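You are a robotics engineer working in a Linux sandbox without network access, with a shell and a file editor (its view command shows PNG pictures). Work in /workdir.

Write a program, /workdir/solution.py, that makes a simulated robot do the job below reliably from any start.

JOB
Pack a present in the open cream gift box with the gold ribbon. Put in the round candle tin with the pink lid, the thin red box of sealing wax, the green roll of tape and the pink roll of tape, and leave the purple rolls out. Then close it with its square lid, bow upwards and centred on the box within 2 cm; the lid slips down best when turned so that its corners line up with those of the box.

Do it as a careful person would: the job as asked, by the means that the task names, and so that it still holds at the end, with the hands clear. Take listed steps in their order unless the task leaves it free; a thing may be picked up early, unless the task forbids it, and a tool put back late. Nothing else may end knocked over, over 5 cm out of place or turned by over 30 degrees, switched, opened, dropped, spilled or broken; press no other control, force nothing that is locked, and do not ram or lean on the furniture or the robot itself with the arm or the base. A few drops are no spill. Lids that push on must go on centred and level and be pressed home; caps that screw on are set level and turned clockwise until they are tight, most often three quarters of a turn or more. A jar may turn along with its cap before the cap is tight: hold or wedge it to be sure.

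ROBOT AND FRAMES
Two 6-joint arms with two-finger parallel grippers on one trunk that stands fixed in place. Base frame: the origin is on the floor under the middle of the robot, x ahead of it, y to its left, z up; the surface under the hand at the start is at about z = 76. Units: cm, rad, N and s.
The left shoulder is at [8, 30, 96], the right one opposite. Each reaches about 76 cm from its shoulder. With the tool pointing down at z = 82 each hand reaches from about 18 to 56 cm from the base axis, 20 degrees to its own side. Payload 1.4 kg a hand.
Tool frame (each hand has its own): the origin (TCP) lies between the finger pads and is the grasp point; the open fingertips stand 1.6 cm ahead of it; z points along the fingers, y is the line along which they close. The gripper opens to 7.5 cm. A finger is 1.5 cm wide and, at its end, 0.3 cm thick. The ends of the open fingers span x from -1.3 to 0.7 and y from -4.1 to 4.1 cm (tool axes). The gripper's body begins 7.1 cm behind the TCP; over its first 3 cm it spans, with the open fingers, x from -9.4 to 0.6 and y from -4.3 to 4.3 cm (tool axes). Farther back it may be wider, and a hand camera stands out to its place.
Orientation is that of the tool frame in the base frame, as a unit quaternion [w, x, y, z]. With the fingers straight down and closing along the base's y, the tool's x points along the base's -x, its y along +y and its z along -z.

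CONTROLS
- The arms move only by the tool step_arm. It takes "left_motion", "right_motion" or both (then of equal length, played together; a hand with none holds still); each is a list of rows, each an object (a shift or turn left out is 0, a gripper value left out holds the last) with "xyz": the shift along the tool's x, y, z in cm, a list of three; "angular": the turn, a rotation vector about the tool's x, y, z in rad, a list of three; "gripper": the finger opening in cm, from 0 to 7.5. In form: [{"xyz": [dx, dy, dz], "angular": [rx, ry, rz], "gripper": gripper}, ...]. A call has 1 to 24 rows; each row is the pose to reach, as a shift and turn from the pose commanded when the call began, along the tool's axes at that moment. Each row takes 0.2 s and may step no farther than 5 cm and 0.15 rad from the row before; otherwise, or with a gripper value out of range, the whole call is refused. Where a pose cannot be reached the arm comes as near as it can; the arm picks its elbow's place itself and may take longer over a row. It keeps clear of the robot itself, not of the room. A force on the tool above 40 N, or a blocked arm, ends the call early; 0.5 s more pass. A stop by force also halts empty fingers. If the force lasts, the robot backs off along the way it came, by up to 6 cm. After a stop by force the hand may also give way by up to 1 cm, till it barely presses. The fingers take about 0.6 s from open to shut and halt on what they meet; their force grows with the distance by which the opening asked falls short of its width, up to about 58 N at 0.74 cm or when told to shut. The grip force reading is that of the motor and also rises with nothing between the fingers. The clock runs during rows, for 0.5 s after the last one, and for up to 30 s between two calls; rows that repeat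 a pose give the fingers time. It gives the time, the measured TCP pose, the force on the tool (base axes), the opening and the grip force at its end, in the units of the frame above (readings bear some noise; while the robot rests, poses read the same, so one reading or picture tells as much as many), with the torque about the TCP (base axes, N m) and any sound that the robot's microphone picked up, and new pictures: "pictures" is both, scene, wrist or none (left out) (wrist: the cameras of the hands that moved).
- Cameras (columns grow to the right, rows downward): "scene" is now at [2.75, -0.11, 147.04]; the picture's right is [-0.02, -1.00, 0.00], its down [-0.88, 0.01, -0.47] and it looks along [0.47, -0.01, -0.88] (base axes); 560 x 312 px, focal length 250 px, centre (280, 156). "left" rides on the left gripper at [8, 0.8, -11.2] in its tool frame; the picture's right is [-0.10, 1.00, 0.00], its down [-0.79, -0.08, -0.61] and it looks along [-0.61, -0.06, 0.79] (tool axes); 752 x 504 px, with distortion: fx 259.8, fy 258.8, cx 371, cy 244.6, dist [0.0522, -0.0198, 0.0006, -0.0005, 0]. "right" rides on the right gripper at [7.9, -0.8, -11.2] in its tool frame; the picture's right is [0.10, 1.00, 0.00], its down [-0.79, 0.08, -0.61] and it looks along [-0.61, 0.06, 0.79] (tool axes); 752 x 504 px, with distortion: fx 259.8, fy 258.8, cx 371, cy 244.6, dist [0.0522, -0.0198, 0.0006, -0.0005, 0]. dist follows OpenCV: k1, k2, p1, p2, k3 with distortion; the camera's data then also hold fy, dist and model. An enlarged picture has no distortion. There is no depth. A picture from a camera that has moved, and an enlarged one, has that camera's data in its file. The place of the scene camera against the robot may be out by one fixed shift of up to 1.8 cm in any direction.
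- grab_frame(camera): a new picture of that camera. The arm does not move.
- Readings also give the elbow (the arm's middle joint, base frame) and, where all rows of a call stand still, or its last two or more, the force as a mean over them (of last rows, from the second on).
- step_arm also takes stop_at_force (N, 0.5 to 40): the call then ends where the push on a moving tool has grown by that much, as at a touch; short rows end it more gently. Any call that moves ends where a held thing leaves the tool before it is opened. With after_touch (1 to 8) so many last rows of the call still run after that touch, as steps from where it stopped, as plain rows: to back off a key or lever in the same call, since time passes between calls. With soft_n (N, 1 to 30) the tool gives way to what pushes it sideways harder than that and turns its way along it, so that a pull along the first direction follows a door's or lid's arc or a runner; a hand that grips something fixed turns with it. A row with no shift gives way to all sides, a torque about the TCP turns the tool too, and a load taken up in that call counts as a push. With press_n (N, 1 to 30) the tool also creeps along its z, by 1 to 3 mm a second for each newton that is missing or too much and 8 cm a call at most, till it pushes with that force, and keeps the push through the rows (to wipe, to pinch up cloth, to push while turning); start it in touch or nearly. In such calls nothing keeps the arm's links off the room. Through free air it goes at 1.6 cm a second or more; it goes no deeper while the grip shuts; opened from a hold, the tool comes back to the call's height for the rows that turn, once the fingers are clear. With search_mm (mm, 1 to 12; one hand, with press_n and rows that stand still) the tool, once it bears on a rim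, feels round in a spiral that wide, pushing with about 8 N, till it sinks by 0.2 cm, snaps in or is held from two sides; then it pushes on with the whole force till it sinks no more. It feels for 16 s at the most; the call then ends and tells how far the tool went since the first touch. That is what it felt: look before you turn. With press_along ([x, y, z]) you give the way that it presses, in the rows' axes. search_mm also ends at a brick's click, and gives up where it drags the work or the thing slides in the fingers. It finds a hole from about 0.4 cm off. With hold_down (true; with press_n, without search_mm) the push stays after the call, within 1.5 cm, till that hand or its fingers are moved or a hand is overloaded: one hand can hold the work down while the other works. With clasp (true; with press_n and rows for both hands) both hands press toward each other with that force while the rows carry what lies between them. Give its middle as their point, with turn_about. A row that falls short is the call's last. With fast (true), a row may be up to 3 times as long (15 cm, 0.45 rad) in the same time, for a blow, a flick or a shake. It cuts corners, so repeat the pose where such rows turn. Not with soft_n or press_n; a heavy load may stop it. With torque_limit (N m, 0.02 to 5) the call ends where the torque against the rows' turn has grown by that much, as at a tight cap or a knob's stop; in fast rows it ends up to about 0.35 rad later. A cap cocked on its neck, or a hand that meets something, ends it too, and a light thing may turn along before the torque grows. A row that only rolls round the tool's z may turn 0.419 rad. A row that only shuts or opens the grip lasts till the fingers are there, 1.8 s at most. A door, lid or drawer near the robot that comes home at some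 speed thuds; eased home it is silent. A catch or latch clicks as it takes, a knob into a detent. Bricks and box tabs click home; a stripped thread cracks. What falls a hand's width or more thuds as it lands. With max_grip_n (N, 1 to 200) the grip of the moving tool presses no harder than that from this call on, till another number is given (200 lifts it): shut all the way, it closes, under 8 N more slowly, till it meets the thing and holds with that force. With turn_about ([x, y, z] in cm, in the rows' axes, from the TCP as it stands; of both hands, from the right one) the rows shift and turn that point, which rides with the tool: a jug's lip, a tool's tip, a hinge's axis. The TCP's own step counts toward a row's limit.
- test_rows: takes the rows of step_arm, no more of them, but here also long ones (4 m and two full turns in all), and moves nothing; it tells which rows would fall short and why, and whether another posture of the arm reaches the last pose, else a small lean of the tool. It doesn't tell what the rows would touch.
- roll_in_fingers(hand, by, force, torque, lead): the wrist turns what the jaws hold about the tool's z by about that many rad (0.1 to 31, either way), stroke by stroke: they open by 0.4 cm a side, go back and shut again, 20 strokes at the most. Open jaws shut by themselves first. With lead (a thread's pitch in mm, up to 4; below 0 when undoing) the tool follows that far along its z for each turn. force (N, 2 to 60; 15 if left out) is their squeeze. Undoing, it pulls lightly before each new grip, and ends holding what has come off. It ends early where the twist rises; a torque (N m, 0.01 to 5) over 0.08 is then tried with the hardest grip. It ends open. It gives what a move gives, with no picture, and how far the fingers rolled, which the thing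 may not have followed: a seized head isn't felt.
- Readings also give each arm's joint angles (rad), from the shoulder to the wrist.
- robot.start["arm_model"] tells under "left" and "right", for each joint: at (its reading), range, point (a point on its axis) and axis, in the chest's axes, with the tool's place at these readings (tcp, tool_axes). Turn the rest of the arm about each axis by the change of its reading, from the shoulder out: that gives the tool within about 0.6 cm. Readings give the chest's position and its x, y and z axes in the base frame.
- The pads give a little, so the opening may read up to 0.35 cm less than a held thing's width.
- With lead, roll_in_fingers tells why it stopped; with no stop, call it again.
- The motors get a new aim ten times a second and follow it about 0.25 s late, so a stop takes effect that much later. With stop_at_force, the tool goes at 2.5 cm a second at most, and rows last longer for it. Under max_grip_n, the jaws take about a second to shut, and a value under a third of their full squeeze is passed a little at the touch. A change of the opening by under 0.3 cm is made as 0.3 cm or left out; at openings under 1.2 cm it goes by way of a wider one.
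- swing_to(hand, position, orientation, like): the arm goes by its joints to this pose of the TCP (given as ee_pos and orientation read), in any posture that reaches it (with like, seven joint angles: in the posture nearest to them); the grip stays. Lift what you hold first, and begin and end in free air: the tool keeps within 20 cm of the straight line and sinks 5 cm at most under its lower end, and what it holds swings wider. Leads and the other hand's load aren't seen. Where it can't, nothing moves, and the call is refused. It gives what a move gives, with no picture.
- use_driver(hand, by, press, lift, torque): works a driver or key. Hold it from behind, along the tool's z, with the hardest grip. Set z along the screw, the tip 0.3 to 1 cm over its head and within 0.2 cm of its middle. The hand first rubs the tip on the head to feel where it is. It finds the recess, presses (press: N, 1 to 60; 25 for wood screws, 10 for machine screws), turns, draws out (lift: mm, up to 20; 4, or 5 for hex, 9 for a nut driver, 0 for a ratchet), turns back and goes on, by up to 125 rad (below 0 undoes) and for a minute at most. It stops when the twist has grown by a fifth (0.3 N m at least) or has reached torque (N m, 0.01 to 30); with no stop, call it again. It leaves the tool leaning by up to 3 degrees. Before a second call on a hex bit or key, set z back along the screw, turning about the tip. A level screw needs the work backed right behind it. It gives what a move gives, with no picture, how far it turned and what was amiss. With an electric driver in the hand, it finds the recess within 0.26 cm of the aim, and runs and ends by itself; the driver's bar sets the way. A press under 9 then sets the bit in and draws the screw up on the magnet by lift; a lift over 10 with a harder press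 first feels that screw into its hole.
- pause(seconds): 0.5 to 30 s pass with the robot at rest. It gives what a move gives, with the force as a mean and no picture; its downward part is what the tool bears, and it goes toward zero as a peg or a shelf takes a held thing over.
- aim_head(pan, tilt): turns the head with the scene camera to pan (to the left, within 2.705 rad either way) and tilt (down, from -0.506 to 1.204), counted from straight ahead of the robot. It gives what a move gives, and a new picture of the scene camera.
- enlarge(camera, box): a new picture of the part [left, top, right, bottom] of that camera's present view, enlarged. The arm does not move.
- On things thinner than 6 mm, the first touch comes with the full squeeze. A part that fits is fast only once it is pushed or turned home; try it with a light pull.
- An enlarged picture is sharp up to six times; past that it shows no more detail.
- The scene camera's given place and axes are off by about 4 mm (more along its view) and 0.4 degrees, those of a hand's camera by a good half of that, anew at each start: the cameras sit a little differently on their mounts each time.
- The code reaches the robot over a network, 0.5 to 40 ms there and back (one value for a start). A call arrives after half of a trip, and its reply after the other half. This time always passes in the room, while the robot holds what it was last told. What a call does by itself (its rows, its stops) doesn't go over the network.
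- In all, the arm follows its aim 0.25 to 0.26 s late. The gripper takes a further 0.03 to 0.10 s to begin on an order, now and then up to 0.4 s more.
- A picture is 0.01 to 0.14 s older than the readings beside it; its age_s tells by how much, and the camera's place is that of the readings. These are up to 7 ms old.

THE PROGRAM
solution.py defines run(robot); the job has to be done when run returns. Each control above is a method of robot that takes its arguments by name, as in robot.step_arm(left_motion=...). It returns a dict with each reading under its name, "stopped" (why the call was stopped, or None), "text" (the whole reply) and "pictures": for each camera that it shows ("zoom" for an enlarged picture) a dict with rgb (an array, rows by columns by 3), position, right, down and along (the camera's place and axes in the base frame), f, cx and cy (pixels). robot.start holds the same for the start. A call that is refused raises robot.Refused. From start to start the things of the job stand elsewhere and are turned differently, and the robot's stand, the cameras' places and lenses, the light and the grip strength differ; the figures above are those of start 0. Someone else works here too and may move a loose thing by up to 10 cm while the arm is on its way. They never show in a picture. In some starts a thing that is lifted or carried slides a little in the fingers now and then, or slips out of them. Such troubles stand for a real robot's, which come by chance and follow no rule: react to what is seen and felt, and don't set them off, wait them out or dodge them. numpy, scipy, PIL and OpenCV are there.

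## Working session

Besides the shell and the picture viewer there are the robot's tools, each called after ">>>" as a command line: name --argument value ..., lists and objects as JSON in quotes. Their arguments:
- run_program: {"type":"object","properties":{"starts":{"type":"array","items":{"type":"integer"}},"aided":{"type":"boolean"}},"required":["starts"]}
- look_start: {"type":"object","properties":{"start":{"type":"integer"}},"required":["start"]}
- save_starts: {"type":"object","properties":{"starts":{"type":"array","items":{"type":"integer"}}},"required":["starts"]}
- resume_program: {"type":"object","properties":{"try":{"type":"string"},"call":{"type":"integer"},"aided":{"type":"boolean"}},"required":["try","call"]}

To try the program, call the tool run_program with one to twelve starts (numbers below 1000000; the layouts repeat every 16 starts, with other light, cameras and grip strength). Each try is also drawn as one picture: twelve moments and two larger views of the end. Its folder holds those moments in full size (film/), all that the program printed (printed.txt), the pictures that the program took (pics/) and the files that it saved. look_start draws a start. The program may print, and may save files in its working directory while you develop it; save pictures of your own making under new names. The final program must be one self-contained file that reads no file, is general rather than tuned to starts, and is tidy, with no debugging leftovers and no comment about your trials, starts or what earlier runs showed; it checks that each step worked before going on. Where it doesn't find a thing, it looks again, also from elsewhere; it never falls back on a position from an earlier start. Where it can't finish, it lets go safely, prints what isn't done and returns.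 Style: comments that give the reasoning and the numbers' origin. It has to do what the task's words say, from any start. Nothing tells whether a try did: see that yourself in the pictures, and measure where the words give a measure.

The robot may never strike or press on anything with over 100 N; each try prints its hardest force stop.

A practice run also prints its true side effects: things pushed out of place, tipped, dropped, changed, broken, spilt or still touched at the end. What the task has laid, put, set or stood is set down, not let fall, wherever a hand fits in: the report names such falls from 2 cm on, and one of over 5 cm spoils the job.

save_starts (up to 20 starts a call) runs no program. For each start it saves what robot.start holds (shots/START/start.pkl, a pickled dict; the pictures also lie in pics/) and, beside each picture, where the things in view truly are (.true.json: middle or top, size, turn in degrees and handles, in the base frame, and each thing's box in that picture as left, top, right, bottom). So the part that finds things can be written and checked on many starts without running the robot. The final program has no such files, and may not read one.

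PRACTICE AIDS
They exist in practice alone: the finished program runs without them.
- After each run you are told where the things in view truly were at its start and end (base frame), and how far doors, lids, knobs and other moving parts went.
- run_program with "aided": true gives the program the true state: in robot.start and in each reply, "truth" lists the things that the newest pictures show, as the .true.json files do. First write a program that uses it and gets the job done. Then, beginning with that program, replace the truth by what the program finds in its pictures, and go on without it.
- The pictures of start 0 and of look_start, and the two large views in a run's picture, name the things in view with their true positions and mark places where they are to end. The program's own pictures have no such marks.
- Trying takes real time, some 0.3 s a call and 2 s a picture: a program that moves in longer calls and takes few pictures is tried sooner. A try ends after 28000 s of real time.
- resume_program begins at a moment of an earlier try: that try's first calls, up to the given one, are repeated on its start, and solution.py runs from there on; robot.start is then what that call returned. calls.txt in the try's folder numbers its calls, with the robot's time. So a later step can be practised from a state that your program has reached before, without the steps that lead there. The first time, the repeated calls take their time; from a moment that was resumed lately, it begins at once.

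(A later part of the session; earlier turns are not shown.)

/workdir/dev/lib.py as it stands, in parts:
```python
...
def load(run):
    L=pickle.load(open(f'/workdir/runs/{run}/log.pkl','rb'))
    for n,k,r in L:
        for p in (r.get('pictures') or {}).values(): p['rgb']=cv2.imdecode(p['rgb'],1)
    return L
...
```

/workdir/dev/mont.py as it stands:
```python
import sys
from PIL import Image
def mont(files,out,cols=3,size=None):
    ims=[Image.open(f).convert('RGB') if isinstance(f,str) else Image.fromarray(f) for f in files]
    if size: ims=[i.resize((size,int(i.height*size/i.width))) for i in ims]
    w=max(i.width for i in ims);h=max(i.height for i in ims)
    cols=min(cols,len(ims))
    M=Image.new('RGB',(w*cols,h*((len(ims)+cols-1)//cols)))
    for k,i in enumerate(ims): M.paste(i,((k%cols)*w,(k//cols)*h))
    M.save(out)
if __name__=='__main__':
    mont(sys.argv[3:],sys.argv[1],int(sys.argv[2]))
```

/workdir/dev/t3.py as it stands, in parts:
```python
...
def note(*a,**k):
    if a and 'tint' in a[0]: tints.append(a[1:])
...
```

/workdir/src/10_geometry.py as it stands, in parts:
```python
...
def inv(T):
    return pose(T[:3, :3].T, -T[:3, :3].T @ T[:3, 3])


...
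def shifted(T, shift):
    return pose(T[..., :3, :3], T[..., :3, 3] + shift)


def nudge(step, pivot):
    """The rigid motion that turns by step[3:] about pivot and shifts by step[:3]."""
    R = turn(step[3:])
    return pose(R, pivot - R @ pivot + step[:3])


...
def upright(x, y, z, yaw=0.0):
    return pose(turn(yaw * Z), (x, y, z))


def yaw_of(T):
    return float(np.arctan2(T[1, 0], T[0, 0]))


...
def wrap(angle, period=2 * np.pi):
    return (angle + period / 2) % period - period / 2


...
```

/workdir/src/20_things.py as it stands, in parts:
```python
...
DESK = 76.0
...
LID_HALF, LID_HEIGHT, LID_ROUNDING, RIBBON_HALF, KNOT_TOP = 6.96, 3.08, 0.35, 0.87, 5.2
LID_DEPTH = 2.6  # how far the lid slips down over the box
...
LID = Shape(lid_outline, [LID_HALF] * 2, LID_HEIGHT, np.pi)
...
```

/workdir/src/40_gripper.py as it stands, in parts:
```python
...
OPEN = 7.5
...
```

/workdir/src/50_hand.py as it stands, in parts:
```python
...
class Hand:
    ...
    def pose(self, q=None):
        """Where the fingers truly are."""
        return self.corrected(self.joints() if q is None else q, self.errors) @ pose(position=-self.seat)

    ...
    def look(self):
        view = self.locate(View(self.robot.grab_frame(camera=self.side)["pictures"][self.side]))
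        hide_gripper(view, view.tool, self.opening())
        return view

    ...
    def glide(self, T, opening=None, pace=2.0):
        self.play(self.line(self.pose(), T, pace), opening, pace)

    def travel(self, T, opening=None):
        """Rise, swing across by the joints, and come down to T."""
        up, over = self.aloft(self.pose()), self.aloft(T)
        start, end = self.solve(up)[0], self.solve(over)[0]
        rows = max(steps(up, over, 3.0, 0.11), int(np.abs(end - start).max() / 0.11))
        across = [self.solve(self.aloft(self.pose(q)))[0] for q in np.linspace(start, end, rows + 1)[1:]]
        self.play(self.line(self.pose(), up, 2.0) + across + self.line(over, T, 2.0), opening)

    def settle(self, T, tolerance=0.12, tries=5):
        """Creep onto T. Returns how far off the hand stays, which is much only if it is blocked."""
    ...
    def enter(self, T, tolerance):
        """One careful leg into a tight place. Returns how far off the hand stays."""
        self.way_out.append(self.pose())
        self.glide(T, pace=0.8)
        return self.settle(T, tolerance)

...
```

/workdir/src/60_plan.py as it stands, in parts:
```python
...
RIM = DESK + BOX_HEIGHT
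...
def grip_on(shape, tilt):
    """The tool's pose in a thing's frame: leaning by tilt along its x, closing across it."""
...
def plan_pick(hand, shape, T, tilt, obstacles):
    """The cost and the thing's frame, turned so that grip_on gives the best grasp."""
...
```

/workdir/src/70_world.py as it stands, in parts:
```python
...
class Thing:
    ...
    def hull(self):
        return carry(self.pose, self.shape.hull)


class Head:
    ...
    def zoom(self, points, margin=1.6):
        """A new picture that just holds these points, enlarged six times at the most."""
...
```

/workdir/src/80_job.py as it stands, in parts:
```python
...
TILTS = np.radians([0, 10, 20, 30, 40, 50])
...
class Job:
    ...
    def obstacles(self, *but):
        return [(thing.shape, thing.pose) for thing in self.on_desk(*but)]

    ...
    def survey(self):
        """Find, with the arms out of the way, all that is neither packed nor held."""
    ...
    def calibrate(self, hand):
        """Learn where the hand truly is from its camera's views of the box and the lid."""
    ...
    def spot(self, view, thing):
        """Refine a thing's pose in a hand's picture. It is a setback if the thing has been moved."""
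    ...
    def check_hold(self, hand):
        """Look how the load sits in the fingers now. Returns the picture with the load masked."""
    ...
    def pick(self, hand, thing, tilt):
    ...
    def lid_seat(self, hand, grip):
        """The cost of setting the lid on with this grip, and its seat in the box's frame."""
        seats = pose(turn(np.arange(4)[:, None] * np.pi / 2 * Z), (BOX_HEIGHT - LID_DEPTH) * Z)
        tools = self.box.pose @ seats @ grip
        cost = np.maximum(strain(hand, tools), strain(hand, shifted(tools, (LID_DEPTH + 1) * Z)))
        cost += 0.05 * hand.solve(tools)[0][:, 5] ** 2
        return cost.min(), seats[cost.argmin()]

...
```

```bash
cd /workdir && cat src/80_job.py; cat dev/spy.py dev/build.sh
```

```text
# ---------------------------------------------------------------------------
# The job.
# ---------------------------------------------------------------------------

HEAD_AIMS = [(-0.05, 1.0), (0.3, 1.1), (-0.4, 0.9)]
# Calibration views: (of the hand's own side's landmark or of the box, cm short of it, turn of
# the heading, tilt, roll, height). They differ in every joint, so that each offset shows.
CALIBRATION_LOOKS = [(False, 9, 0.0, 0.3, 0.0, 93), (False, 10, 0.8, 0.3, 0.0, 92), (True, 10, -0.7, 0.3, 0.0, 91),
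                     (True, 12, 0.0, 0.65, 0.0, 91), (False, 11, -0.4, 0.4, 0.3, 93)]
LANDMARK = np.array([0.15, 0.15, 1e-3, 1e-3, 1e-3, 0.01])  # how well the head's camera places a thing
IN_FINGERS = np.array([0.6, 0.08, 0.6, 0.04, 0.2, 0.04])  # how a held thing may shift, in tool axes
ASKEW = np.array([0, 0, 1.5, 0.15, 0.15, 0])  # a lid caught on the rim, or a present on others
HAND_HEIGHT = np.array([0, 0, 0.1, 0, 0, 0])  # what a hand's camera adds to the doubt in height
TILTS = np.radians([0, 10, 20, 30, 40, 50])
GRIP_N = 20  # the things weigh under 1 N; card and the tin's lid shouldn't be crushed
SETBACKS = 6


class Job:
    def __init__(self, robot):
        self.head = Head(robot)
        self.hands = [Hand(robot, "left"), Hand(robot, "right")]
        self.box = Thing("gift box", [BOX])
        self.lid = Thing("lid", [LID], "gold", ribbon_colour)
        self.presents = [Thing("candle tin", [TIN], "pink", tin_colour),
                         Thing("sealing wax", [WAX, WAX_FLAT], "red", wax_colour),
                         Thing("green tape", [TAPE], "green", tape_colour),
                         Thing("pink tape", [TAPE], "pink", tape_colour)]
        self.things = [self.box, self.lid, *self.presents]
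        self.packed = {}  # present: its pose in the box's frame
        self.surveyed = self.lid_tried = self.closed = False

    def on_desk(self, *but):
        return [thing for thing in self.things if thing.pose is not None and thing not in but]

    def obstacles(self, *but):
        return [(thing.shape, thing.pose) for thing in self.on_desk(*but)]

    def contents(self):
        return [(thing.shape, T) for thing, T in self.packed.items()]

    def holder(self, thing):
        return next((hand for hand in self.hands if hand.load is thing), None)

    def clear_for(self, hand=None):
        for other in self.hands:
            if other is not hand:
                other.park()

    # Looking ---------------------------------------------------------------

    def survey(self):
        """Find, with the arms out of the way, all that is neither packed nor held."""
        self.clear_for()
        missing = [thing for thing in self.things if thing not in self.packed and not self.holder(thing)]
        self.head.aim(*HEAD_AIMS[0])
        if self.lid_tried and self.lid in missing and self.find_lid_on_box():
            missing = [thing for thing in missing if thing not in (self.box, self.lid)]
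        for aim in HEAD_AIMS:
            if missing:
                if aim != HEAD_AIMS[0]:
                    self.head.aim(*aim)
                for thing, fit in self.head.find(missing).items():
                    thing.take(fit)
                    thing.pose = upright(*thing.pose[:2, 3], DESK, yaw_of(thing.pose))
                    note('survey', thing.name, thing.pose[:2, 3], float(np.degrees(yaw_of(thing.pose))), fit.support)
                    missing.remove(thing)
        for thing in missing:
            note('MISSING', thing.name)
            thing.pose = None
        if self.box.pose is None:
            raise Setback("the gift box isn't to be seen")
        self.surveyed = True

    def find_lid_on_box(self):
        """Look whether the lid lies on the box, and if so whether it sits right."""
        if self.box.pose is None:
            return False
        view = self.head.zoom(np.vstack([self.box.hull(), self.box.hull() + 5 * Z]), 1.9)
        lid = self.lid.near(view, self.box.pose[:3, 3], 8, floor=RIM - LID_DEPTH / 2, leeway=ASKEW)
        if not lid or lid.poses[0][2, 3] < DESK + 4:
            return False
        self.lid.take(lid)
        view.hide(self.lid.hull())
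        box = max((Fit(view, [(BOX, T, view.on_desk)]) for T in (
            self.box.pose, self.box.aligned(upright(*self.lid.pose[:2, 3], DESK, yaw_of(self.lid.pose))))), key=merit)
        if box.support[0] > 0.65:
            self.box.take(box)
        on_box = inv(self.box.pose) @ self.lid.pose
        # Caught on the rim, the lid would be 1.3 cm or more too high.
        self.closed = (np.hypot(*on_box[:2, 3]) < 1 and on_box[2, 3] < BOX_HEIGHT - LID_DEPTH + 0.6
                       and lean_of(on_box) < 0.07)
        note('lid on box', on_box[:3, 3], float(np.degrees(lean_of(on_box))), float(np.degrees(yaw_of(on_box))), lid.support, box.support, box.shown, self.closed)
        return True

    def calibrate(self, hand):
        """Learn where the hand truly is from its camera's views of the box and the lid."""
        self.clear_for(hand)
        views, learnt = [], 0
        for own_side, short, swing, tilt, roll, height in CALIBRATION_LOOKS:
            anchor = self.lid if own_side and hand.side == "right" and self.lid.pose is not None else self.box
            toward = anchor.pose[:3, 3] - hand.chain.base
            axes = tool_axes(np.arctan2(toward[1], toward[0]) + swing, tilt, roll)
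            ahead = np.cross(axes[:, 1], Z)
            hand.travel(hand.aloft(pose(axes, (*(anchor.pose[:3, 3] - short * ahead)[:2], height))), OPEN)
            view = hand.look()
            views.append(view)
            T = anchor.pose
            for rough in search(view, anchor.shape, T[:2, 3] - 4, T[:2, 3] + 4, DESK, 2):
                alone = Fit(view, [(anchor.shape, anchor.aligned(rough), view.on_desk)], view.doubt, reach=1.5)
                fit = Fit(view, [(anchor.shape, T, LANDMARK)] + [(*o, LANDMARK) for o in self.obstacles(anchor)],
                          view.doubt, T @ inv(alone.poses[0]) @ alone.camera, reach=0.8)
                # A moved anchor would be at odds with the other things, or with what is known already.
                surprise = fit.step[:6] @ np.linalg.solve(view.doubt, fit.step[:6])
                others = fit.support[1:][fit.shown[1:] > 0.6]
                note('cal', fit.step[:3], np.degrees(fit.step[3:6]), float(surprise), fit.support, fit.shown)
                if fit.support[0] > 0.75 and surprise < 40 and (len(others) < 2 or others.max() > 0.6):
                    hand.learn(fit)
                    learnt += 1
                    break
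        hand.seat = camera_seat(views, hand.mount)
        note('seat', hand.seat, learnt, calib=(hand.side, hand.errors, hand.seat))
        if learnt < 3:
            raise Setback(f"the {hand.side} hand's camera didn't find the box where it was")
        hand.calibrated = True

    def spot(self, view, thing):
        """Refine a thing's pose in a hand's picture. It is a setback if the thing has been moved."""
        before, shape = thing.pose, thing.shape
        leeway = ASKEW / 3 if before[2, 3] > DESK + 1 else HAND_HEIGHT
        fit = thing.near(view, before[:3, 3], 4, support=0.5, floor=before[2, 3], leeway=leeway)  # glare can take half
        if not fit:
            raise Setback(f"the {thing.name} isn't where it was")
        moved = thing.take(fit)
        note('  spot', thing.name, thing.pose[:3, 3], (thing.pose - before)[:3, 3], float(moved), fit.support, fit.shown, spot=(thing.name, thing.pose, view.pose))
        if moved > 1.8 or thing.shape is not shape:
            raise Setback(f"the {thing.name} has been moved")

    def look_into_box(self, things):
        """Look straight down into the box, and round it, for these presents."""
        target = self.box.pose[:3, 3]
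        _, T, hand = min(((*plan_look(hand, target, 29.0), hand) for hand in self.hands if not hand.load),
                         key=lambda plan: plan[0])
        self.clear_for(hand)
        hand.travel(hand.aloft(T), OPEN)
        view = hand.look()
        self.spot(view, self.box)
        inner = BOX_HALF - 2 * BOX_WALL
        inside = view.through(carry(self.box.pose, corners((-inner, -inner, BOX_HEIGHT), (inner, inner, BOX_HEIGHT))))
        for thing in things:
            floors = {BOX_FLOOR} | {T[2, 3] + other.shape.height for other, T in self.packed.items() if other is not thing}
            fits = [thing.near(inside, target, 5, floor=DESK + floor, leeway=ASKEW / 2, support=0.55) for floor in floors]
            fits = [fit for fit in fits if fit and BOX.outside(carry(inv(self.box.pose), fit.poses[0][:3, 3])) < 0]
            if fits:
                fit = max(fits, key=merit)
                thing.shape, thing.pose = fit.things[0][0], None
                self.packed[thing] = inv(self.box.pose) @ fit.poses[0]
                note('in box', thing.name, self.packed[thing][:3, 3], float(np.degrees(lean_of(fit.poses[0]))), fit.support, fit.shown)
            elif thing not in self.packed:
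                fit = thing.near(view, target, 22)
                if fit:
                    thing.take(fit)
            else:
                note('NOT SEEN in box', thing.name)

    def check_hold(self, hand):
        """Look how the load sits in the fingers now. Returns the picture with the load masked."""
        shape = hand.load.shape
        if not hand.holds():
            raise Setback(f"the {hand.load.name} slipped out of the fingers")
        view = hand.look()
        camera, view.pose = view.pose, inv(view.tool) @ view.pose
        fit = max((Fit(view, [(shape, inv(hand.grip), IN_FINGERS)], reach=reach) for reach in (0.4, 1.5)), key=merit)
        note('  hold', fit.step[6:9], np.degrees(fit.step[9:]), fit.support, fit.shown, hand.opening(), hold=(hand.load.name, hand.side, hand.grip, view.pose, view.tool, hand.opening()))
        view.hide(carry(inv(hand.grip), shape.hull))
        view.pose = camera
        return view

    # Handling --------------------------------------------------------------

    def pick(self, hand, thing, tilt):
        self.clear_for(hand)
        shape, grip = thing.shape, grip_on(thing.shape, tilt)
        opening = min(width_of(shape) + 2.2, OPEN)
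        frame = plan_pick(hand, shape, thing.pose, tilt, self.obstacles(thing))[1]
        own = inv(thing.pose) @ frame @ grip
        # Come down in stages and look again at each, since the thing may be moved meanwhile.
        hand.travel(shifted(thing.pose @ own, 7 * Z), opening)
        for rise, tolerance in ((2.6, 0.3), (0, 0.15)):
            self.spot(hand.look(), thing)
            if not rise:
                hand.settle(shifted(thing.pose @ own, 2.6 * Z), 0.2)
            miss = hand.enter(shifted(thing.pose @ own, rise * Z), tolerance)
        if miss[2] > 0.5:
            raise Setback(f"the fingers didn't come down round the {thing.name}")
        held = hand.shut(GRIP_N)
        note('shut', thing.name, held, hand.reply[hand.side + '_finger_force'])
        if abs(held - width_of(shape) + 0.2) > 0.6:
            hand.set_opening(opening)
            raise Setback(f"the fingers missed the {thing.name}")
        # The fingers have centred it between them.
        reached = grip @ inv(thing.pose @ own) @ hand.pose()
        hand.load, hand.grip = thing, pose(grip[:3, :3], reached[:3, 3] * [1, 0, 1])
        thing.pose, hand.way_out = None, []
        self.check_hold(hand)
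        hand.glide(shifted(hand.pose(), 3 * Z), pace=1.0)
        self.check_hold(hand)

    def put_in(self, hand):
        thing, shape = hand.load, hand.load.shape
        self.clear_for(hand)
        planned = hand.grip
        cost, frame, entry = plan_place(hand, shape, planned, self.box.pose, self.contents())
        note('plan', float(cost), frame[:3, 3], entry)

        def tool(share):
            return self.box.pose @ shifted(frame, share * entry) @ planned
        # Look at the box from a little back and above, where the load hides less of it.
        hand.travel(shifted(tool(1), 2 * Z + 4 * np.cross(Z, tool(1)[:3, 1])))
        self.spot(self.check_hold(hand), self.box)
        hand.glide(tool(1))
        hand.settle(tool(1), 0.25)
        self.spot(self.check_hold(hand), self.box)
        hand.settle(tool(1), 0.2)
        for share in (0.6, 0.3, 0):
            miss = hand.enter(tool(share), 0.2)
            if np.linalg.norm(miss) > 0.9:
                note('BLOCKED', share, miss)
                break
        lying = inv(self.box.pose) @ hand.pose() @ inv(hand.grip)
        if lying[2, 3] > frame[2, 3] + 2.5:
            raise Setback(f"the {thing.name} caught on the way in")
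        note('release', lying[:3, 3], miss, hand.opening())
        self.packed[thing] = upright(*lying[:2, 3], rest_height(lying[None, :3, 3], self.contents())[0], yaw_of(lying))
        hand.load = None
        hand.set_opening(min(width_of(shape) + RELEASE, OPEN))
        hand.back_out()
        self.look_into_box([thing])

    def pack(self, thing):
        if not self.holder(thing) and (thing.pose is None or BOX.outside(carry(inv(self.box.pose), thing.pose[:3, 3])) < 0.3):
            thing.pose = None
            self.look_into_box([thing])
            if thing in self.packed:
                return
            if thing.pose is None:
                raise Setback(f"the {thing.name} isn't to be seen")
        if not self.holder(thing):
            plans = []
            for hand in self.hands:
                for tilt in TILTS:
                    cost = plan_pick(hand, thing.shape, thing.pose, tilt, self.obstacles(thing))[0]
                    if cost < 1.5:
                        cost += plan_place(hand, thing.shape, grip_on(thing.shape, tilt), self.box.pose, self.contents())[0]
                        plans.append((cost, tilt, hand))
            if not plans:
                raise Setback(f"no hand gets at the {thing.name}")
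            cost, tilt, hand = min(plans, key=lambda plan: plan[0])
            note('PACK', thing.name, hand.side, float(np.degrees(tilt)), float(cost))
            self.pick(hand, thing, tilt)
        self.put_in(self.holder(thing))

    def lid_seat(self, hand, grip):
        """The cost of setting the lid on with this grip, and its seat in the box's frame."""
        seats = pose(turn(np.arange(4)[:, None] * np.pi / 2 * Z), (BOX_HEIGHT - LID_DEPTH) * Z)
        tools = self.box.pose @ seats @ grip
        cost = np.maximum(strain(hand, tools), strain(hand, shifted(tools, (LID_DEPTH + 1) * Z)))
        cost += 0.05 * hand.solve(tools)[0][:, 5] ** 2
        return cost.min(), seats[cost.argmin()]

    def close(self):
        if not self.holder(self.lid):
            if self.lid.pose is None:
                raise Setback("the lid isn't to be seen")
            cost, tilt, hand = min(((plan_pick(hand, LID, self.lid.pose, tilt, self.obstacles(self.lid))[0]
                                     + self.lid_seat(hand, grip_on(LID, tilt))[0] + 0.1 * tilt, tilt, hand)
                                    for hand in self.hands for tilt in TILTS), key=lambda plan: plan[0])
            note('CLOSE', hand.side, float(np.degrees(tilt)), float(cost))
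            self.pick(hand, self.lid, tilt)
        hand, self.lid_tried = self.holder(self.lid), True
        self.clear_for(hand)
        seat = self.lid_seat(hand, hand.grip)[1]

        def tool(rise):
            return self.box.pose @ shifted(seat, rise * Z) @ hand.grip
        # The lid hides what is under it, so look at the box from beside it first.
        over = tool(LID_DEPTH + 4)
        aside = over[:3, 1] * np.sign(over[:3, 1] @ (hand.pose() - over)[:3, 3])
        hand.travel(shifted(over, 15 * aside + 3 * np.cross(Z, over[:3, 1])))
        self.spot(self.check_hold(hand), self.box)
        hand.travel(tool(LID_DEPTH + 1))
        self.check_hold(hand)
        hand.glide(tool(LID_DEPTH + 0.5))
        hand.settle(tool(LID_DEPTH + 0.5), 0.08)
        for rise in (LID_DEPTH - 0.5, 1.0, -0.1):
            miss = hand.enter(tool(rise), 0.2)
            note('lid down', miss)
            self.check_hold(hand)
        hand.set_opening(4)
        hand.load, hand.way_out = None, []
        hand.glide(shifted(hand.pose(), 4 * Z))
        self.survey()
        if not self.closed:
            raise Setback("the lid doesn't sit right")

    def work(self):
        """Do whatever is still to be done."""
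        reply = self.head.robot.pause(seconds=1.0)  # what has slipped comes to rest
        for hand in self.hands:
            hand.reply = reply
            if hand.load and not hand.holds():
                hand.load = None
            hand.back_out()
        if not self.surveyed:
            self.survey()
        for hand in self.hands[::-1]:
            if not hand.calibrated:
                self.calibrate(hand)
        for thing in self.presents:
            if thing not in self.packed:
                self.pack(thing)
        if not self.closed:
            self.close()


def run(robot):
    job = Job(robot)
    for _ in range(SETBACKS):
        try:
            job.work()
            return
        except (Setback, robot.Refused) as setback:
            note('SETBACK', setback)
            print("Looking again:", str(setback)[:100])
            job.surveyed = False
    print("Not done")


import pickle as _pickle
class _Spy:
    def __init__(s, robot):
        s._r = robot; s.start = robot.start; s.Refused = robot.Refused; s.log = [('start', {}, s._slim(robot.start))]
    @staticmethod
    def _slim(r):
        r = dict(r)
        if r.get('pictures'):
            r['pictures'] = {k: {**v, 'rgb': cv2.imencode('.jpg', v['rgb'], [cv2.IMWRITE_JPEG_QUALITY, 98, cv2.IMWRITE_JPEG_SAMPLING_FACTOR, cv2.IMWRITE_JPEG_SAMPLING_FACTOR_444])[1]} for k, v in r['pictures'].items()}
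        return r
    def __getattr__(s, name):
        def call(**kw):
            r = getattr(s._r, name)(**kw); s.log.append((name, kw, s._slim(r))); return r
        return call
_SPY = []
def note(*a, **data):
    if a: _SPY[1].write('[%d] ' % (len([e for e in _SPY[0].log if e[0] != 'note']) - 1) + ' '.join(np.array2string(np.asarray(x), precision=2, suppress_small=True, max_line_width=200) if isinstance(x, (np.ndarray, float, list)) else str(x) for x in a) + '\n'); _SPY[1].flush()
    if data: _SPY[0].log.append(('note', data, {}))
_run = run
def run(robot):
    _SPY[:] = [_Spy(robot), open('notes.txt', 'w')]
    try:
        _run(_SPY[0])
    finally:
        _pickle.dump(_SPY[0].log, open('log.pkl', 'wb'))
#!/bin/bash
# build.sh [experiment files]: dev build with logging
cd /workdir; cat src/*.py "$@" dev/spy.py > solution.py; python3 -m py_compile solution.py
```

```bash
cd /workdir && cat dev/lib.py dev/s.sh dev/n.sh dev/pp.py dev/slide.py && ls runs | tail -12 && python3 - <<'E'
import pickle
L=pickle.load(open('runs/016_start5/log.pkl','rb'))
for e in L[::-1]:
    if e[2].get('truth'): print(e[0]); print(e[2]['truth']); break
E
```

```text
import glob,pickle,sys,json
import numpy as np
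np.set_printoptions(precision=2,suppress=True,linewidth=170)
sys.path.insert(0,'/workdir/dev')
from mont import mont
for f in sorted(glob.glob('/workdir/src/*.py')): exec(compile(open(f).read(),f,'exec'))
def show(F):
    im=F.view.rgb.copy(); im[F.view.clear==0]//=2
    for u,h in zip(F.pixels,F.held):
        cv2.circle(im,tuple(np.round(u*16).astype(int).tolist()),20,(0,255,0) if h else (255,0,255),-1,cv2.LINE_AA,4)
    return im
def start_of(s): return pickle.load(open(f'/workdir/shots/{s}/start.pkl','rb'))
def truth_of(s):
    th={}
    for c in ('scene','left','right'):
        for t in json.load(open(f'/workdir/shots/{s}/pics/000_{c}.true.json'))['things']: th[(t['name'],tuple(t.get('centre',[0])))]=t
    return list(th.values())
SH={'gift box':BOX,'box lid':LID,'washi tape roll':TAPE,'rose tin lid':TIN,'sealing wax box':WAX}
def true_things(tr):
    return [(SH[t['name']],upright(*t['centre'][:2],76,np.radians(t['yaw']+90))) for t in tr if t['name'] in SH]
def note(*a,**k): pass
def load(run):
    L=pickle.load(open(f'/workdir/runs/{run}/log.pkl','rb'))
    for n,k,r in L:
        for p in (r.get('pictures') or {}).values(): p['rgb']=cv2.imdecode(p['rgb'],1)
    return L
class Fake:
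    def __init__(s,start): s.start=start
#!/bin/bash
# s.sh NNN : short notes of all tries of a run
for d in /workdir/runs/$1*; do echo "== $(basename $d)"; /workdir/dev/n.sh $(basename $d) "${2:-SETBACK|STOPPED|BLOCKED|MISSING|NOT SEEN|lid on box|PACK|CLOSE}" | cut -c1-${3:-130}; tail -3 $d/printed.txt | grep -v 'Looking again'; done
#!/bin/bash
# n.sh run [pattern]: notes without the ~ lines
grep -v '~' /workdir/runs/$1/notes.txt | grep -E "${2:-.}" | sed -E 's/ +/ /g; s/\[ /[/g; s/ \]/]/g' | cut -c1-170
"""pp.py run:call ... -> /tmp/a.png, pictures of several runs"""
exec(open('/workdir/dev/lib.py').read())
ims=[];C={}
for a in sys.argv[1:]:
    run,i=a.split(':'); run=glob.glob('/workdir/runs/'+run.replace('_','*_start'))[0].split('/')[-1]
    if run not in C: C[run]=[e for e in pickle.load(open(f'/workdir/runs/{run}/log.pkl','rb')) if e[0]!='note']
    for j in map(int,i.split(',')):
      for p in C[run][j][2]['pictures'].values():
        im=cv2.imdecode(p['rgb'],1)[...,::-1].copy(); im=cv2.resize(im,(520,int(520*im.shape[0]/im.shape[1]))); im=np.pad(im,((0,349-im.shape[0]),(0,0),(0,0)))
        cv2.putText(im,run[-7:]+':'+str(j),(5,25),0,.7,(0,255,255),2); ims.append(im)
c=min(3,len(ims))
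while len(ims)%c: ims.append(ims[0]*0)
cv2.imwrite('/tmp/a.png',np.vstack([np.hstack(ims[i:i+c]) for i in range(0,len(ims),c)]))
"""slide.py NNN: true in-hand shifts"""
exec(open('/workdir/dev/lib.py').read())
N={'candle tin':'rose tin lid','sealing wax':'sealing wax box','green tape':'washi tape roll','pink tape':'washi tape roll','lid':'box lid'}
H={'candle tin':1.4,'sealing wax':2.3,'green tape':.75,'pink tape':.75,'lid':2.6}
for d in sorted(glob.glob('/workdir/runs/'+sys.argv[1]+'*')):
    L=pickle.load(open(d+'/log.pkl','rb')); i=-1; last=None; out=[]
    for n,k,r in L:
        if n!='note':
            i+=1; rr=r; continue
        if 'hold' in k and rr.get('truth'):
            name,side,grip,_,tool,op=k['hold']; T=tool@inv(grip); c=carry(T,[0,0,H[name]])
            ts=[t for t in rr['truth'] if t['name']==N[name]]
            if not ts: continue
            t=min(ts,key=lambda t:np.linalg.norm(t['centre']-c)); e=np.array(t['centre'])-c
            if name!=last: e0=e; out.append('\n  '+name[:7])
            last=name; out.append('%d:%s%s'%(i,np.round((e-e0)@T[:3,:3],1).tolist(),'t%d'%t['tilt'] if t.get('tilt') else ''))
    print(d[-10:],' '.join(out).replace(', ',',').replace('-0.0','0').replace('0.0','0'))
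print(t)
013_start1
013_start2
013_start3
013_start4
014_start2
015_start2
016_start2
016_start5
016_start6
016_start7
016_start8
016_start9
enlarge
[{'name': 'rose candle tin', 'centre': [58.1, -9.3, 77.2], 'size': [6.3, 6.3, 1.7], 'yaw': -49.0, 'tilt': 0, 'foot_top_z': [76.4, 78.1]}, {'name': 'gift box', 'centre': [55.2, -7.5, 80.8], 'size': [13.1, 13.1, 9.7], 'yaw': -92.0, 'tilt': 0, 'foot_top_z': [76.0, 85.7]}, {'name': 'box lid', 'centre': [55.3, -7.4, 85.7], 'size': [13.9, 13.9, 5.2], 'yaw': 178.0, 'tilt': 0, 'foot_top_z': [83.1, 88.3]}, {'name': 'polishing block', 'centre': [55.0, 40.0, 78.6], 'size': [5.0, 5.0, 5.2], 'yaw': -90.0, 'tilt': 0, 'foot_top_z': [76.0, 81.2]}, {'name': 'polish tin lid', 'centre': [55.0, 49.5, 78.3], 'size': [8.8, 8.8, 0.9], 'yaw': -90.0, 'tilt': 0, 'foot_top_z': [77.9, 78.8]}, {'name': 'beeswax polish tin', 'centre': [55.0, 49.5, 77.3], 'size': [8.0, 8.0, 2.6], 'yaw': -90.0, 'tilt': 0, 'foot_top_z': [76.0, 78.6]}, {'name': 'duster', 'centre': [58.5, 62.5, 80.6], 'size': [47.6, 7.5, 9.2], 'yaw': 0.0, 'tilt': 0, 'foot_top_z': [76.0, 85.2], 'handles': [[42.4, 63.0, 77.7]]}, {'name': 'eraser', 'centre': [63.5, 32.5, 76.6], 'size': [5.2, 2.1, 1.2], 'yaw': -20.0, 'tilt': 0, 'foot_top_z': [76.0, 77.2]}, {'name': 'kraft card', 'centre': [65.0, -42.0, 76.0], 'size': [12.7, 7.6, 0.1], 'yaw': -93.0, 'tilt': 0, 'foot_top_z': [76.0, 76.1]}, {'name': 'tape drawer', 'centre': [53.0, -26.0, 65.9], 'handles': [[34.5, -26.0, 67.2]], 'moves': 'slides', 'axis': [-1.0, 0.0, 0.0], 'now': 0.0, 'shut_open': [0.0, 30.0]}, {'name': 'wooden rubber stamp', 'centre': [64.0, -55.0, 79.9], 'size': [6.2, 3.2, 7.8], 'yaw': -90.0, 'tilt': 0, 'foot_top_z': [76.0, 83.8]}, {'name': 'card drawer', 'centre': [53.0, 28.3, 65.9], 'handles': [[34.5, 28.3, 67.2]], 'moves': 'slides',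 'axis': [-1.0, 0.0, 0.0], 'now': 0.0, 'shut_open': [0.0, 30.0]}, {'name': 'sticker pack', 'centre': [64.6, -20.5, 81.7], 'size': [11.0, 0.2, 10.8], 'yaw': -90.0, 'tilt': 12, 'foot_top_z': [76.4, 87.0]}, {'name': 'tester pad', 'centre': [68.8, 42.0, 76.3], 'size': [10.5, 14.8, 0.7], 'yaw': -86.0, 'tilt': 0, 'foot_top_z': [76.0, 76.7]}, {'name': 'sticker pack', 'centre': [67.4, -20.0, 81.9], 'size': [11.0, 0.2, 11.2], 'yaw': -90.0, 'tilt': 12, 'foot_top_z': [76.4, 87.4]}]
```

```bash
cd /workdir && cat > dev/x_lid.py <<'E'

def _truth(job, hand):
    r = job.head.robot.grab_frame(camera="scene")
    t = {x['name']: x for x in r['truth']}
    return t.get('gift box'), t.get('box lid')
def _rel(job, hand, tag, miss=None):
    b, l = _truth(job, hand)
    note(tag, 'lid-box', np.array(l['centre']) - b['centre'], 'yaw', wrap(l['yaw'] - b['yaw'], 90), 'tilt', l['tilt'], b['tilt'], 'box', np.array(b['centre']), b['yaw'], 'miss', miss)
    return b, l
def run(robot):
    job = Job(robot); job.survey()
    cost, tilt, hand = min(((plan_pick(hand, LID, job.lid.pose, tilt, job.obstacles(job.lid))[0]
                                     + job.lid_seat(hand, grip_on(LID, tilt))[0] + 0.1 * tilt, tilt, hand)
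                                    for hand in job.hands for tilt in TILTS), key=lambda plan: plan[0])
    note('tilt', float(np.degrees(tilt)), hand.side)
    job.calibrate(hand)
    seat = job.lid_seat(hand, grip_on(LID, tilt))[1]
    T = job.box.pose @ shifted(seat, (LID_DEPTH + 3) * Z) @ grip_on(LID, tilt)
    hand.travel(shifted(T, 4 * np.cross(Z, T[:3, 1])), OPEN)
    job.spot(hand.look(), job.box)
    b0, _ = _truth(job, hand)
    job.pick(hand, job.lid, tilt)
    seat = job.lid_seat(hand, hand.grip)[1]
    box0 = job.box.pose
    def tool(rise, off=np.zeros(3), lean=0., yaw=0., corner=None):
        L = job.box.pose @ shifted(seat, rise * Z)
        L = shifted(L @ upright(0, 0, 0, yaw), off)
        if lean:
            L = nudge(np.r_[0, 0, 0, lean * np.cross(Z, corner) / np.sqrt(2)], L[:3, 3] + LID_HALF * corner) @ L
        return L @ hand.grip
    hand.travel(tool(LID_DEPTH + 1))
    job.check_hold(hand)
    for mode, dx, dy, yaw in TRIALS:
        off = np.array([dx, dy, 0]); yaw = np.radians(yaw)
        note('---', mode, dx, dy, float(np.degrees(yaw)))
        hand.glide(tool(LID_DEPTH + 0.5, off, yaw=yaw)); hand.settle(tool(LID_DEPTH + 0.5, off, yaw=yaw), 0.08)
        _rel(job, hand, 'above')
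        job.head.zoom(np.vstack([job.box.hull(), job.box.hull() + 5 * Z]), 1.9)
        if mode == 's':
            for rise in (LID_DEPTH - 0.6, 0.8):
                miss = hand.enter(tool(rise, off, yaw=yaw), 0.2)
                b, l = _rel(job, hand, 'down%.1f' % rise, miss)
                if miss[2] > 0.5 or l['tilt'] > 4: break
        else:
            B = job.box.pose[:3, :3]
            corner = min((B @ (a, c, 0) for a in (1, -1) for c in (1, -1)), key=lambda v: -v @ (job.box.pose[:3, 3] - hand.chain.base))
            a = np.radians(10)
            for rise, out, lean in ((LID_DEPTH + 0.5, 0.6, a), (LID_DEPTH - 1, 0.6, a), (LID_DEPTH - 1, -0.6, a), (LID_DEPTH - 1, -0.6, 0), (0.8, 0, 0)):
                miss = hand.enter(tool(rise, off + out * corner, lean, yaw, corner), 0.25)
                b, l = _rel(job, hand, 'down%.1f' % rise, miss)
        job.check_hold(hand)
        hand.way_out = []
        hand.glide(shifted(hand.pose(), (RIM + 1.2 - (hand.pose() @ inv(hand.grip))[2, 3]) * Z), pace=1)
        b, l = _rel(job, hand, 'up')
        job.box.pose = upright(*(box0[:2, 3] + np.array(b['centre'][:2]) - b0['centre'][:2]), DESK, yaw_of(box0) + np.radians(b['yaw'] - b0['yaw']))
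TRIALS = [('s', 0, 0, 0), ('s', 0, .2, 0), ('s', 0, -.3, 0), ('t', 0, 0, 0), ('t', .5, .5, 0), ('t', -.5, .5, 0), ('t', -.5, -.5, 3), ('s', 0.4, 0, 0), ('s', -0.6, 0, 0), ('s', 0, .6, 0)]
E
dev/build.sh dev/x_lid.py
```

```text
(no output)
```

>>> run_program --starts '[0,6]' --aided true

```text
start 0: the program crashed; ended at 35 s after 30 calls; force stops 0; side effects: none; picture: runs/017_start0/film.png
truly, at the start (base frame, cm): rose candle tin middle [55.0, 18.0, 76.8], turned -90.0 degrees; gift box middle [48.4, 0.8, 80.8], turned -90.0 degrees; sealing wax box middle [38.1, 16.7, 78.3], turned 61.0 degrees; washi tape roll middle [34.9, 1.8, 76.7], turned 8.0 degrees; washi tape roll middle [35.5, -7.0, 76.7], turned -22.0 degrees; box lid middle [42.1, -20.1, 78.6], turned -159.0 degrees; polishing block middle [50.0, 40.0, 78.6], turned -90.0 degrees; rose tin lid middle [55.0, 18.0, 77.4], turned -90.0 degrees; eraser middle [58.5, 32.5, 76.6], turned -20.0 degrees; sticker pack middle [59.6, -20.5, 81.7], turned -90.0 degrees; card drawer middle [48.0, 28.3, 65.9], slid to 0.0 (shut 0.0, open 30.0); polish tin lid middle [50.0, 49.5, 78.3], turned -90.0 degrees; tape drawer middle [48.0, -26.0, 65.9], slid to 0.0 (shut 0.0, open 30.0); beeswax polish tin middle [50.0, 49.5, 77.3], turned -90.0 degrees; sticker pack middle [62.4, -20.0, 81.9], turned -90.0 degrees; kraft card middle [60.0, -42.0, 76.0], turned -93.0 degrees
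truly, at the end (base frame, cm): rose candle tin middle [55.0, 18.0, 76.8], turned -90.0 degrees; gift box middle [48.4, 0.8, 80.8], turned -90.0 degrees; sealing wax box middle [38.1, 16.7, 78.3], turned 61.0 degrees; washi tape roll middle [34.9, 1.8, 76.7], turned 8.0 degrees; washi tape roll middle [35.5, -7.0, 76.7], turned -22.0 degrees; box lid middle [36.2, -19.2, 78.6], turned -161.0 degrees; sticker pack middle [59.6, -20.5, 81.7], turned -90.0 degrees; tape drawer middle [48.0, -26.0, 65.9], slid to 0.0 (shut 0.0, open 30.0); sticker pack middle [62.4, -20.0, 81.9], turned -90.0 degrees; sticker pack middle [63.8, -19.5, 82.1], turned -90.0 degrees; sticker pack middle [65.2, -18.7, 81.7], turned -90.0 degrees; clear tray middle [65.2, -20.2, 78.5], turned -90.0 degrees; sticker pack middle [66.6, -20.2, 81.7], turned -90.0 degrees; polishing block middle [50.0, 40.0, 78.6], turned -90.0 degrees; polish tin lid middle [50.0, 49.5, 78.3], turned -90.0 degrees; sticker pack middle [68.2, -21.8, 82.5], turned -90.0 degrees
truly, parts that move: card drawer slides from 0 (shut) to 300 (open) mm: 0 at the start, 0 to 0 on the way, 0 at the end; tape drawer slides from 0 (shut) to 300 (open) mm: 0 at the start, 0 to 0 on the way, 0 at the end
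Traceback (most recent call last):
  File "solution.py", line 1509, in run
    _run(_SPY[0])
    ~~~~^^^^^^^^^
  File "solution.py", line 1450, in run
    job.pick(hand, job.lid, tilt)
    ~~~~~~~~^^^^^^^^^^^^^^^^^^^^^
  File "solution.py", line 1282, in pick
    self.spot(hand.look(), thing)
    ~~~~~~~~~^^^^^^^^^^^^^^^^^^^^
  File "solution.py", line 1229, in spot
    raise Setback(f"the {thing.name} has been moved")
<run_path>.Setback: the lid has been moved

start 6: the program ran to its end; ended at 177 s after 264 calls; force stops 0; side effects: gift box was pushed out of place; gift box lid is still touched; picture: runs/017_start6/film.png
truly, at the start (base frame, cm): rose candle tin middle [60.0, 18.0, 76.8], turned -90.0 degrees; gift box middle [59.9, 0.0, 80.8], turned 138.0 degrees; sealing wax box middle [46.3, 27.6, 78.3], turned -101.0 degrees; washi tape roll middle [37.2, 12.9, 76.7], turned -71.0 degrees; washi tape roll middle [39.3, -2.1, 76.7], turned -13.0 degrees; box lid middle [46.9, -21.5, 78.6], turned -74.0 degrees; rose tin lid middle [60.0, 18.0, 77.4], turned -90.0 degrees; card drawer middle [53.0, 28.3, 65.9], slid to 0.0 (shut 0.0, open 30.0); tape drawer middle [53.0, -26.0, 65.9], slid to 0.0 (shut 0.0, open 30.0); polish tin lid middle [55.0, 49.5, 78.3], turned -90.0 degrees; eraser middle [63.5, 32.5, 76.6], turned -20.0 degrees; beeswax polish tin middle [55.0, 49.5, 77.3], turned -90.0 degrees; sticker pack middle [64.6, -20.5, 81.7], turned -90.0 degrees; sticker pack middle [67.4, -20.0, 81.9], turned -90.0 degrees; kraft card middle [65.0, -42.0, 76.0], turned -93.0 degrees; sticker pack middle [68.8, -19.5, 82.1], turned -90.0 degrees
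truly, at the end (base frame, cm): rose candle tin middle [60.0, 18.0, 76.8], turned -90.0 degrees; gift box middle [53.4, 5.3, 80.8], turned 100.0 degrees; sealing wax box middle [46.3, 27.6, 78.3], turned -101.0 degrees; washi tape roll middle [37.2, 12.9, 76.7], turned -71.0 degrees; washi tape roll middle [39.3, -2.1, 76.7], turned -13.0 degrees; box lid middle [53.6, 4.6, 88.3], turned -81.0 degrees; rose tin lid middle [60.0, 18.0, 77.4], turned -90.0 degrees; washi tape roll middle [72.0, 15.0, 76.7], turned -90.0 degrees; sticker pack middle [64.6, -20.5, 81.7], turned -90.0 degrees; sticker pack middle [67.4, -20.0, 81.9], turned -90.0 degrees; sticker pack middle [68.8, -19.5, 82.1], turned -90.0 degrees; sticker pack middle [70.2, -18.7, 81.7], turned -90.0 degrees; eraser middle [63.5, 32.5, 76.6], turned -20.0 degrees; sticker pack middle [71.6, -20.2, 81.7], turned -90.0 degrees; clear tray middle [70.2, -20.2, 78.5], turned -90.0 degrees; card drawer middle [53.0, 28.3, 65.9], slid to 0.0 (shut 0.0, open 30.0)
truly, parts that move: card drawer slides from 0 (shut) to 300 (open) mm: 0 at the start, 0 to 0 on the way, 0 at the end; tape drawer slides from 0 (shut) to 300 (open) mm: 0 at the start, 0 to 0 on the way, 0 at the end
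```

```bash
cd /workdir && dev/n.sh 017_start6 'tilt|---|above|down|up |hold|spot|STOP' | sed 's/lid-box//; s/miss None//' | cut -c1-140
```

```text
[13] tilt 50. left
[25] spot gift box [60.3 0.79 76.05] [0.09 0.07 0.05] 0.12 [0.95] [0.7]
[28] spot lid [47.27 -20.98 76.21] [0.2 -0.21 0.21] 0.31 [0.63] [0.75]
[32] spot lid [47. -20.96 76.39] [-0.26 0.02 0.18] 0.3 [0.59] [0.89]
[38] hold [-0.03 -0.01 0.26] [3.72 -0.57 3.93] [0.65] [0.95] 1.73
[40] hold [-0.01 -0.02 0.22] [4.31 -0.48 4.] [0.7] [0.94] 1.73
[42] hold [-0.01 -0.02 0.19] [4.96 -0.55 4.14] [0.89] [0.94] 1.73
[42] --- s 0 0 0.
[49] above  [0. 0.1 7.7] yaw -6. tilt 1 0 box [59.9 0. 80.8] 138. 
[57] down2.0  [0.4 -0.2 7.5] yaw -7. tilt 0 0 box [59.9 0. 80.8] 138. miss [0.31 -0.18 0.51]
[58] hold [0.26 -0.04 -0.14] [3.86 1.91 3.] [0.77] [0.96] 1.73
[60] up  [0.1 0. 7.6] yaw -7. tilt 1 0 box [59.9 0. 80.8] 138. 
[60] --- s 0 0.2 0.
[67] above  [0. 0.1 7.7] yaw -7. tilt 1 0 box [59.9 0. 80.8] 138. 
[75] down2.0  [0.5 -0.2 7.5] yaw -8. tilt 0 0 box [59.9 0. 80.8] 138. miss [0.34 -0.23 0.54]
[76] hold [0.21 -0.02 -0.07] [4.16 1.62 3.27] [0.78] [0.96] 1.73
[78] up  [0.3 0. 7.5] yaw -8. tilt 0 0 box [59.9 0. 80.8] 138. 
[78] --- s 0 -0.3 0.
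[85] above  [0. -0.2 7.6] yaw -8. tilt 1 0 box [59.9 0. 80.8] 138. 
[93] down2.0  [0.5 -0.5 7.5] yaw -8. tilt 0 0 box [60. 0. 80.8] 138. miss [0.41 -0.18 0.54]
[94] hold [0.26 0.02 -0.37] [0.79 2.07 -0.19] [0.64] [0.94] 1.73
[96] up  [0.3 -0.4 7.5] yaw -8. tilt 0 0 box [60. 0. 80.8] 138. 
[96] --- t 0 0 0.
[103] above  [0. 0. 7.9] yaw -8. tilt 1 0 box [60. 0. 80.8] 138. 
[107] down3.1  [1.5 -0.1 9.2] yaw -8. tilt 10 0 box [60. 0. 80.8] 138. miss [0.05 0.02 -0.27]
[109] down1.6  [1.6 -0.1 8.1] yaw -8. tilt 10 0 box [59.9 0. 80.8] 138. miss [-0. -0.18 -0.05]
[111] down1.6  [0.9 0.3 7.6] yaw -5. tilt 10 0 box [59. -0.1 80.9] 135. miss [0.03 0.07 -0.3]
[118] down1.6  [0.9 -0.2 7.4] yaw -5. tilt 0 0 box [59. -0.1 80.8] 135. miss [0.52 -0.28 0.81]
[125] down0.8  [1.8 -0.7 7.4] yaw -6. tilt 1 0 box [59. -0.1 80.8] 135. miss [0.83 -0.51 1.51]
[126] hold [0.26 -0.07 -0.05] [7.18 3.92 4.47] [0.84] [0.96] 1.73
[128] up  [1.7 -0.5 7.5] yaw -6. tilt 1 0 box [59. -0.1 80.8] 135. 
[128] --- t 0.5 0.5 0.
[135] above  [0.5 0.6 7.9] yaw -7. tilt 2 0 box [59. -0.1 80.8] 134. 
[138] down3.1  [2. 0.4 9.8] yaw -8. tilt 10 0 box [59. -0.1 80.8] 134. miss [0.09 0.16 0.2]
[140] down1.6  [1.8 0.5 7.9] yaw -8. tilt 12 0 box [59. -0.1 80.8] 134. miss [-0.08 0.04 -0.24]
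[143] down1.6  [1. 0.3 7.6] yaw -4. tilt 12 0 box [58.2 0.2 80.9] 131. miss [-0.1 0. -0.27]
[150] down1.6  [1.2 -0.2 7.4] yaw -3. tilt 0 0 box [58.1 0.2 80.8] 130. miss [0.53 -0.34 0.74]
[157] down0.8  [2.1 -0.7 7.4] yaw -3. tilt 1 0 box [58.2 0.2 80.8] 130. miss [0.83 -0.53 1.49]
[158] hold [0.25 -0.06 -0.07] [7.24 3.96 4.16] [0.87] [0.96] 1.73
[160] up  [1.9 -0.4 7.5] yaw -3. tilt 2 0 box [58.2 0.2 80.8] 130. 
[160] --- t -0.5 0.5 0.
[167] above  [0.3 0.7 7.6] yaw -6. tilt 2 0 box [57.3 0.1 80.9] 128. 
[170] down3.1  [1.8 0.4 9.8] yaw -6. tilt 11 0 box [57.2 0.1 80.8] 128. miss [-0.05 0.13 0.13]
[175] down1.6  [2. 0.4 8.2] yaw -6. tilt 11 0 box [57.2 0.1 80.8] 128. miss [0.07 -0.01 0.1]
[178] down1.6  [0.8 0.5 8.3] yaw -5. tilt 10 0 box [56.9 0.2 80.8] 127. miss [0.11 0. 0.22]
[185] down1.6  [1. 0.1 7.4] yaw -5. tilt 0 0 box [56.6 0.4 80.8] 127. miss [0.56 -0.3 0.77]
[192] down0.8  [1.8 -0.4 7.4] yaw -6. tilt 1 0 box [56.7 0.4 80.8] 127. miss [0.75 -0.58 1.44]
[193] hold [0.14 -0.01 -0.51] [1.41 2.66 3.12] [0.7] [0.94] 1.73
[195] up  [1.5 -0.2 7.5] yaw -5. tilt 2 0 box [56.7 0.4 80.8] 127. 
[195] --- t -0.5 -0.5 3.
[202] above  [0.3 -0.3 7.8] yaw -1. tilt 4 0 box [55.7 0.3 80.8] 123. 
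[207] down3.1  [1.8 -0.7 9.8] yaw -2. tilt 13 0 box [55.7 0.3 80.8] 123. miss [0.08 -0.03 0.13]
[210] down1.6  [1.8 -0.7 7.9] yaw -2. tilt 13 0 box [55.7 0.3 80.8] 123. miss [-0.04 -0.11 -0.12]
[213] down1.6  [0.8 -0.3 7.8] yaw 0. tilt 13 0 box [55.2 0.3 80.9] 122. miss [0.03 -0.1 -0.17]
[218] down1.6  [0.2 -0.3 6.6] yaw 0. tilt 7 1 box [55.2 0.4 80.9] 122. miss [0.06 -0.07 0.23]
[225] down0.8  [0.4 -0.4 6.] yaw 0. tilt 12 0 box [55.8 0.2 80.8] 122. miss [0.26 -0.2 0.39]
[226] hold [-0.05 0. -0.24] [0.03 7.12 0.64] [0.61] [0.96] 1.73
[228] up  [0.4 -0.5 6.4] yaw 0. tilt 13 0 box [55.5 0.9 80.8] 122. 
[228] --- s 0.4 0 0.
[234] above  [0.6 -0.9 7.8] yaw -2. tilt 12 0 box [55.1 2.2 80.8] 116. 
[238] down2.0  [0.6 -1.1 6.7] yaw -2. tilt 12 0 box [55.2 2.3 80.8] 116. miss [0.08 0.09 -0.05]
[239] hold [0.27 -0. -0.05] [0.2 5.35 -0.49] [0.52] [0.96] 1.73
[241] up  [0.6 -0.9 7.8] yaw -1. tilt 13 0 box [55.1 2.2 80.8] 115. 
[241] --- s -0.6 0 0.
[247] above  [0.3 -0.6 7.7] yaw -1. tilt 12 0 box [54.1 3.3 80.8] 108. 
[250] down2.0  [0.3 -0.7 6.9] yaw -1. tilt 12 0 box [54.1 3.3 80.8] 108. miss [-0.06 0.01 0.11]
[251] hold [-0.16 -0.01 -0.12] [2.95 2.91 -1.27] [0.41] [0.95] 1.73
[253] up  [0.2 -0.7 7.7] yaw 0. tilt 12 0 box [53.9 3.4 80.8] 107. 
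[253] --- s 0 0.6 0.
[258] above  [0.3 -0.6 7.8] yaw -1. tilt 12 0 box [53.6 5.1 80.8] 100. 
[261] down2.0  [0.2 -0.7 6.9] yaw -1. tilt 12 0 box [53.6 5.2 80.8] 100. miss [-0.06 0.07 0.18]
[262] hold [-0.28 -0.01 -0.42] [1.66 0.96 0.78] [0.41] [0.95] 1.73
[264] up  [0.2 -0.7 7.5] yaw -1. tilt 13 0 box [53.4 5.3 80.8] 100. 
```

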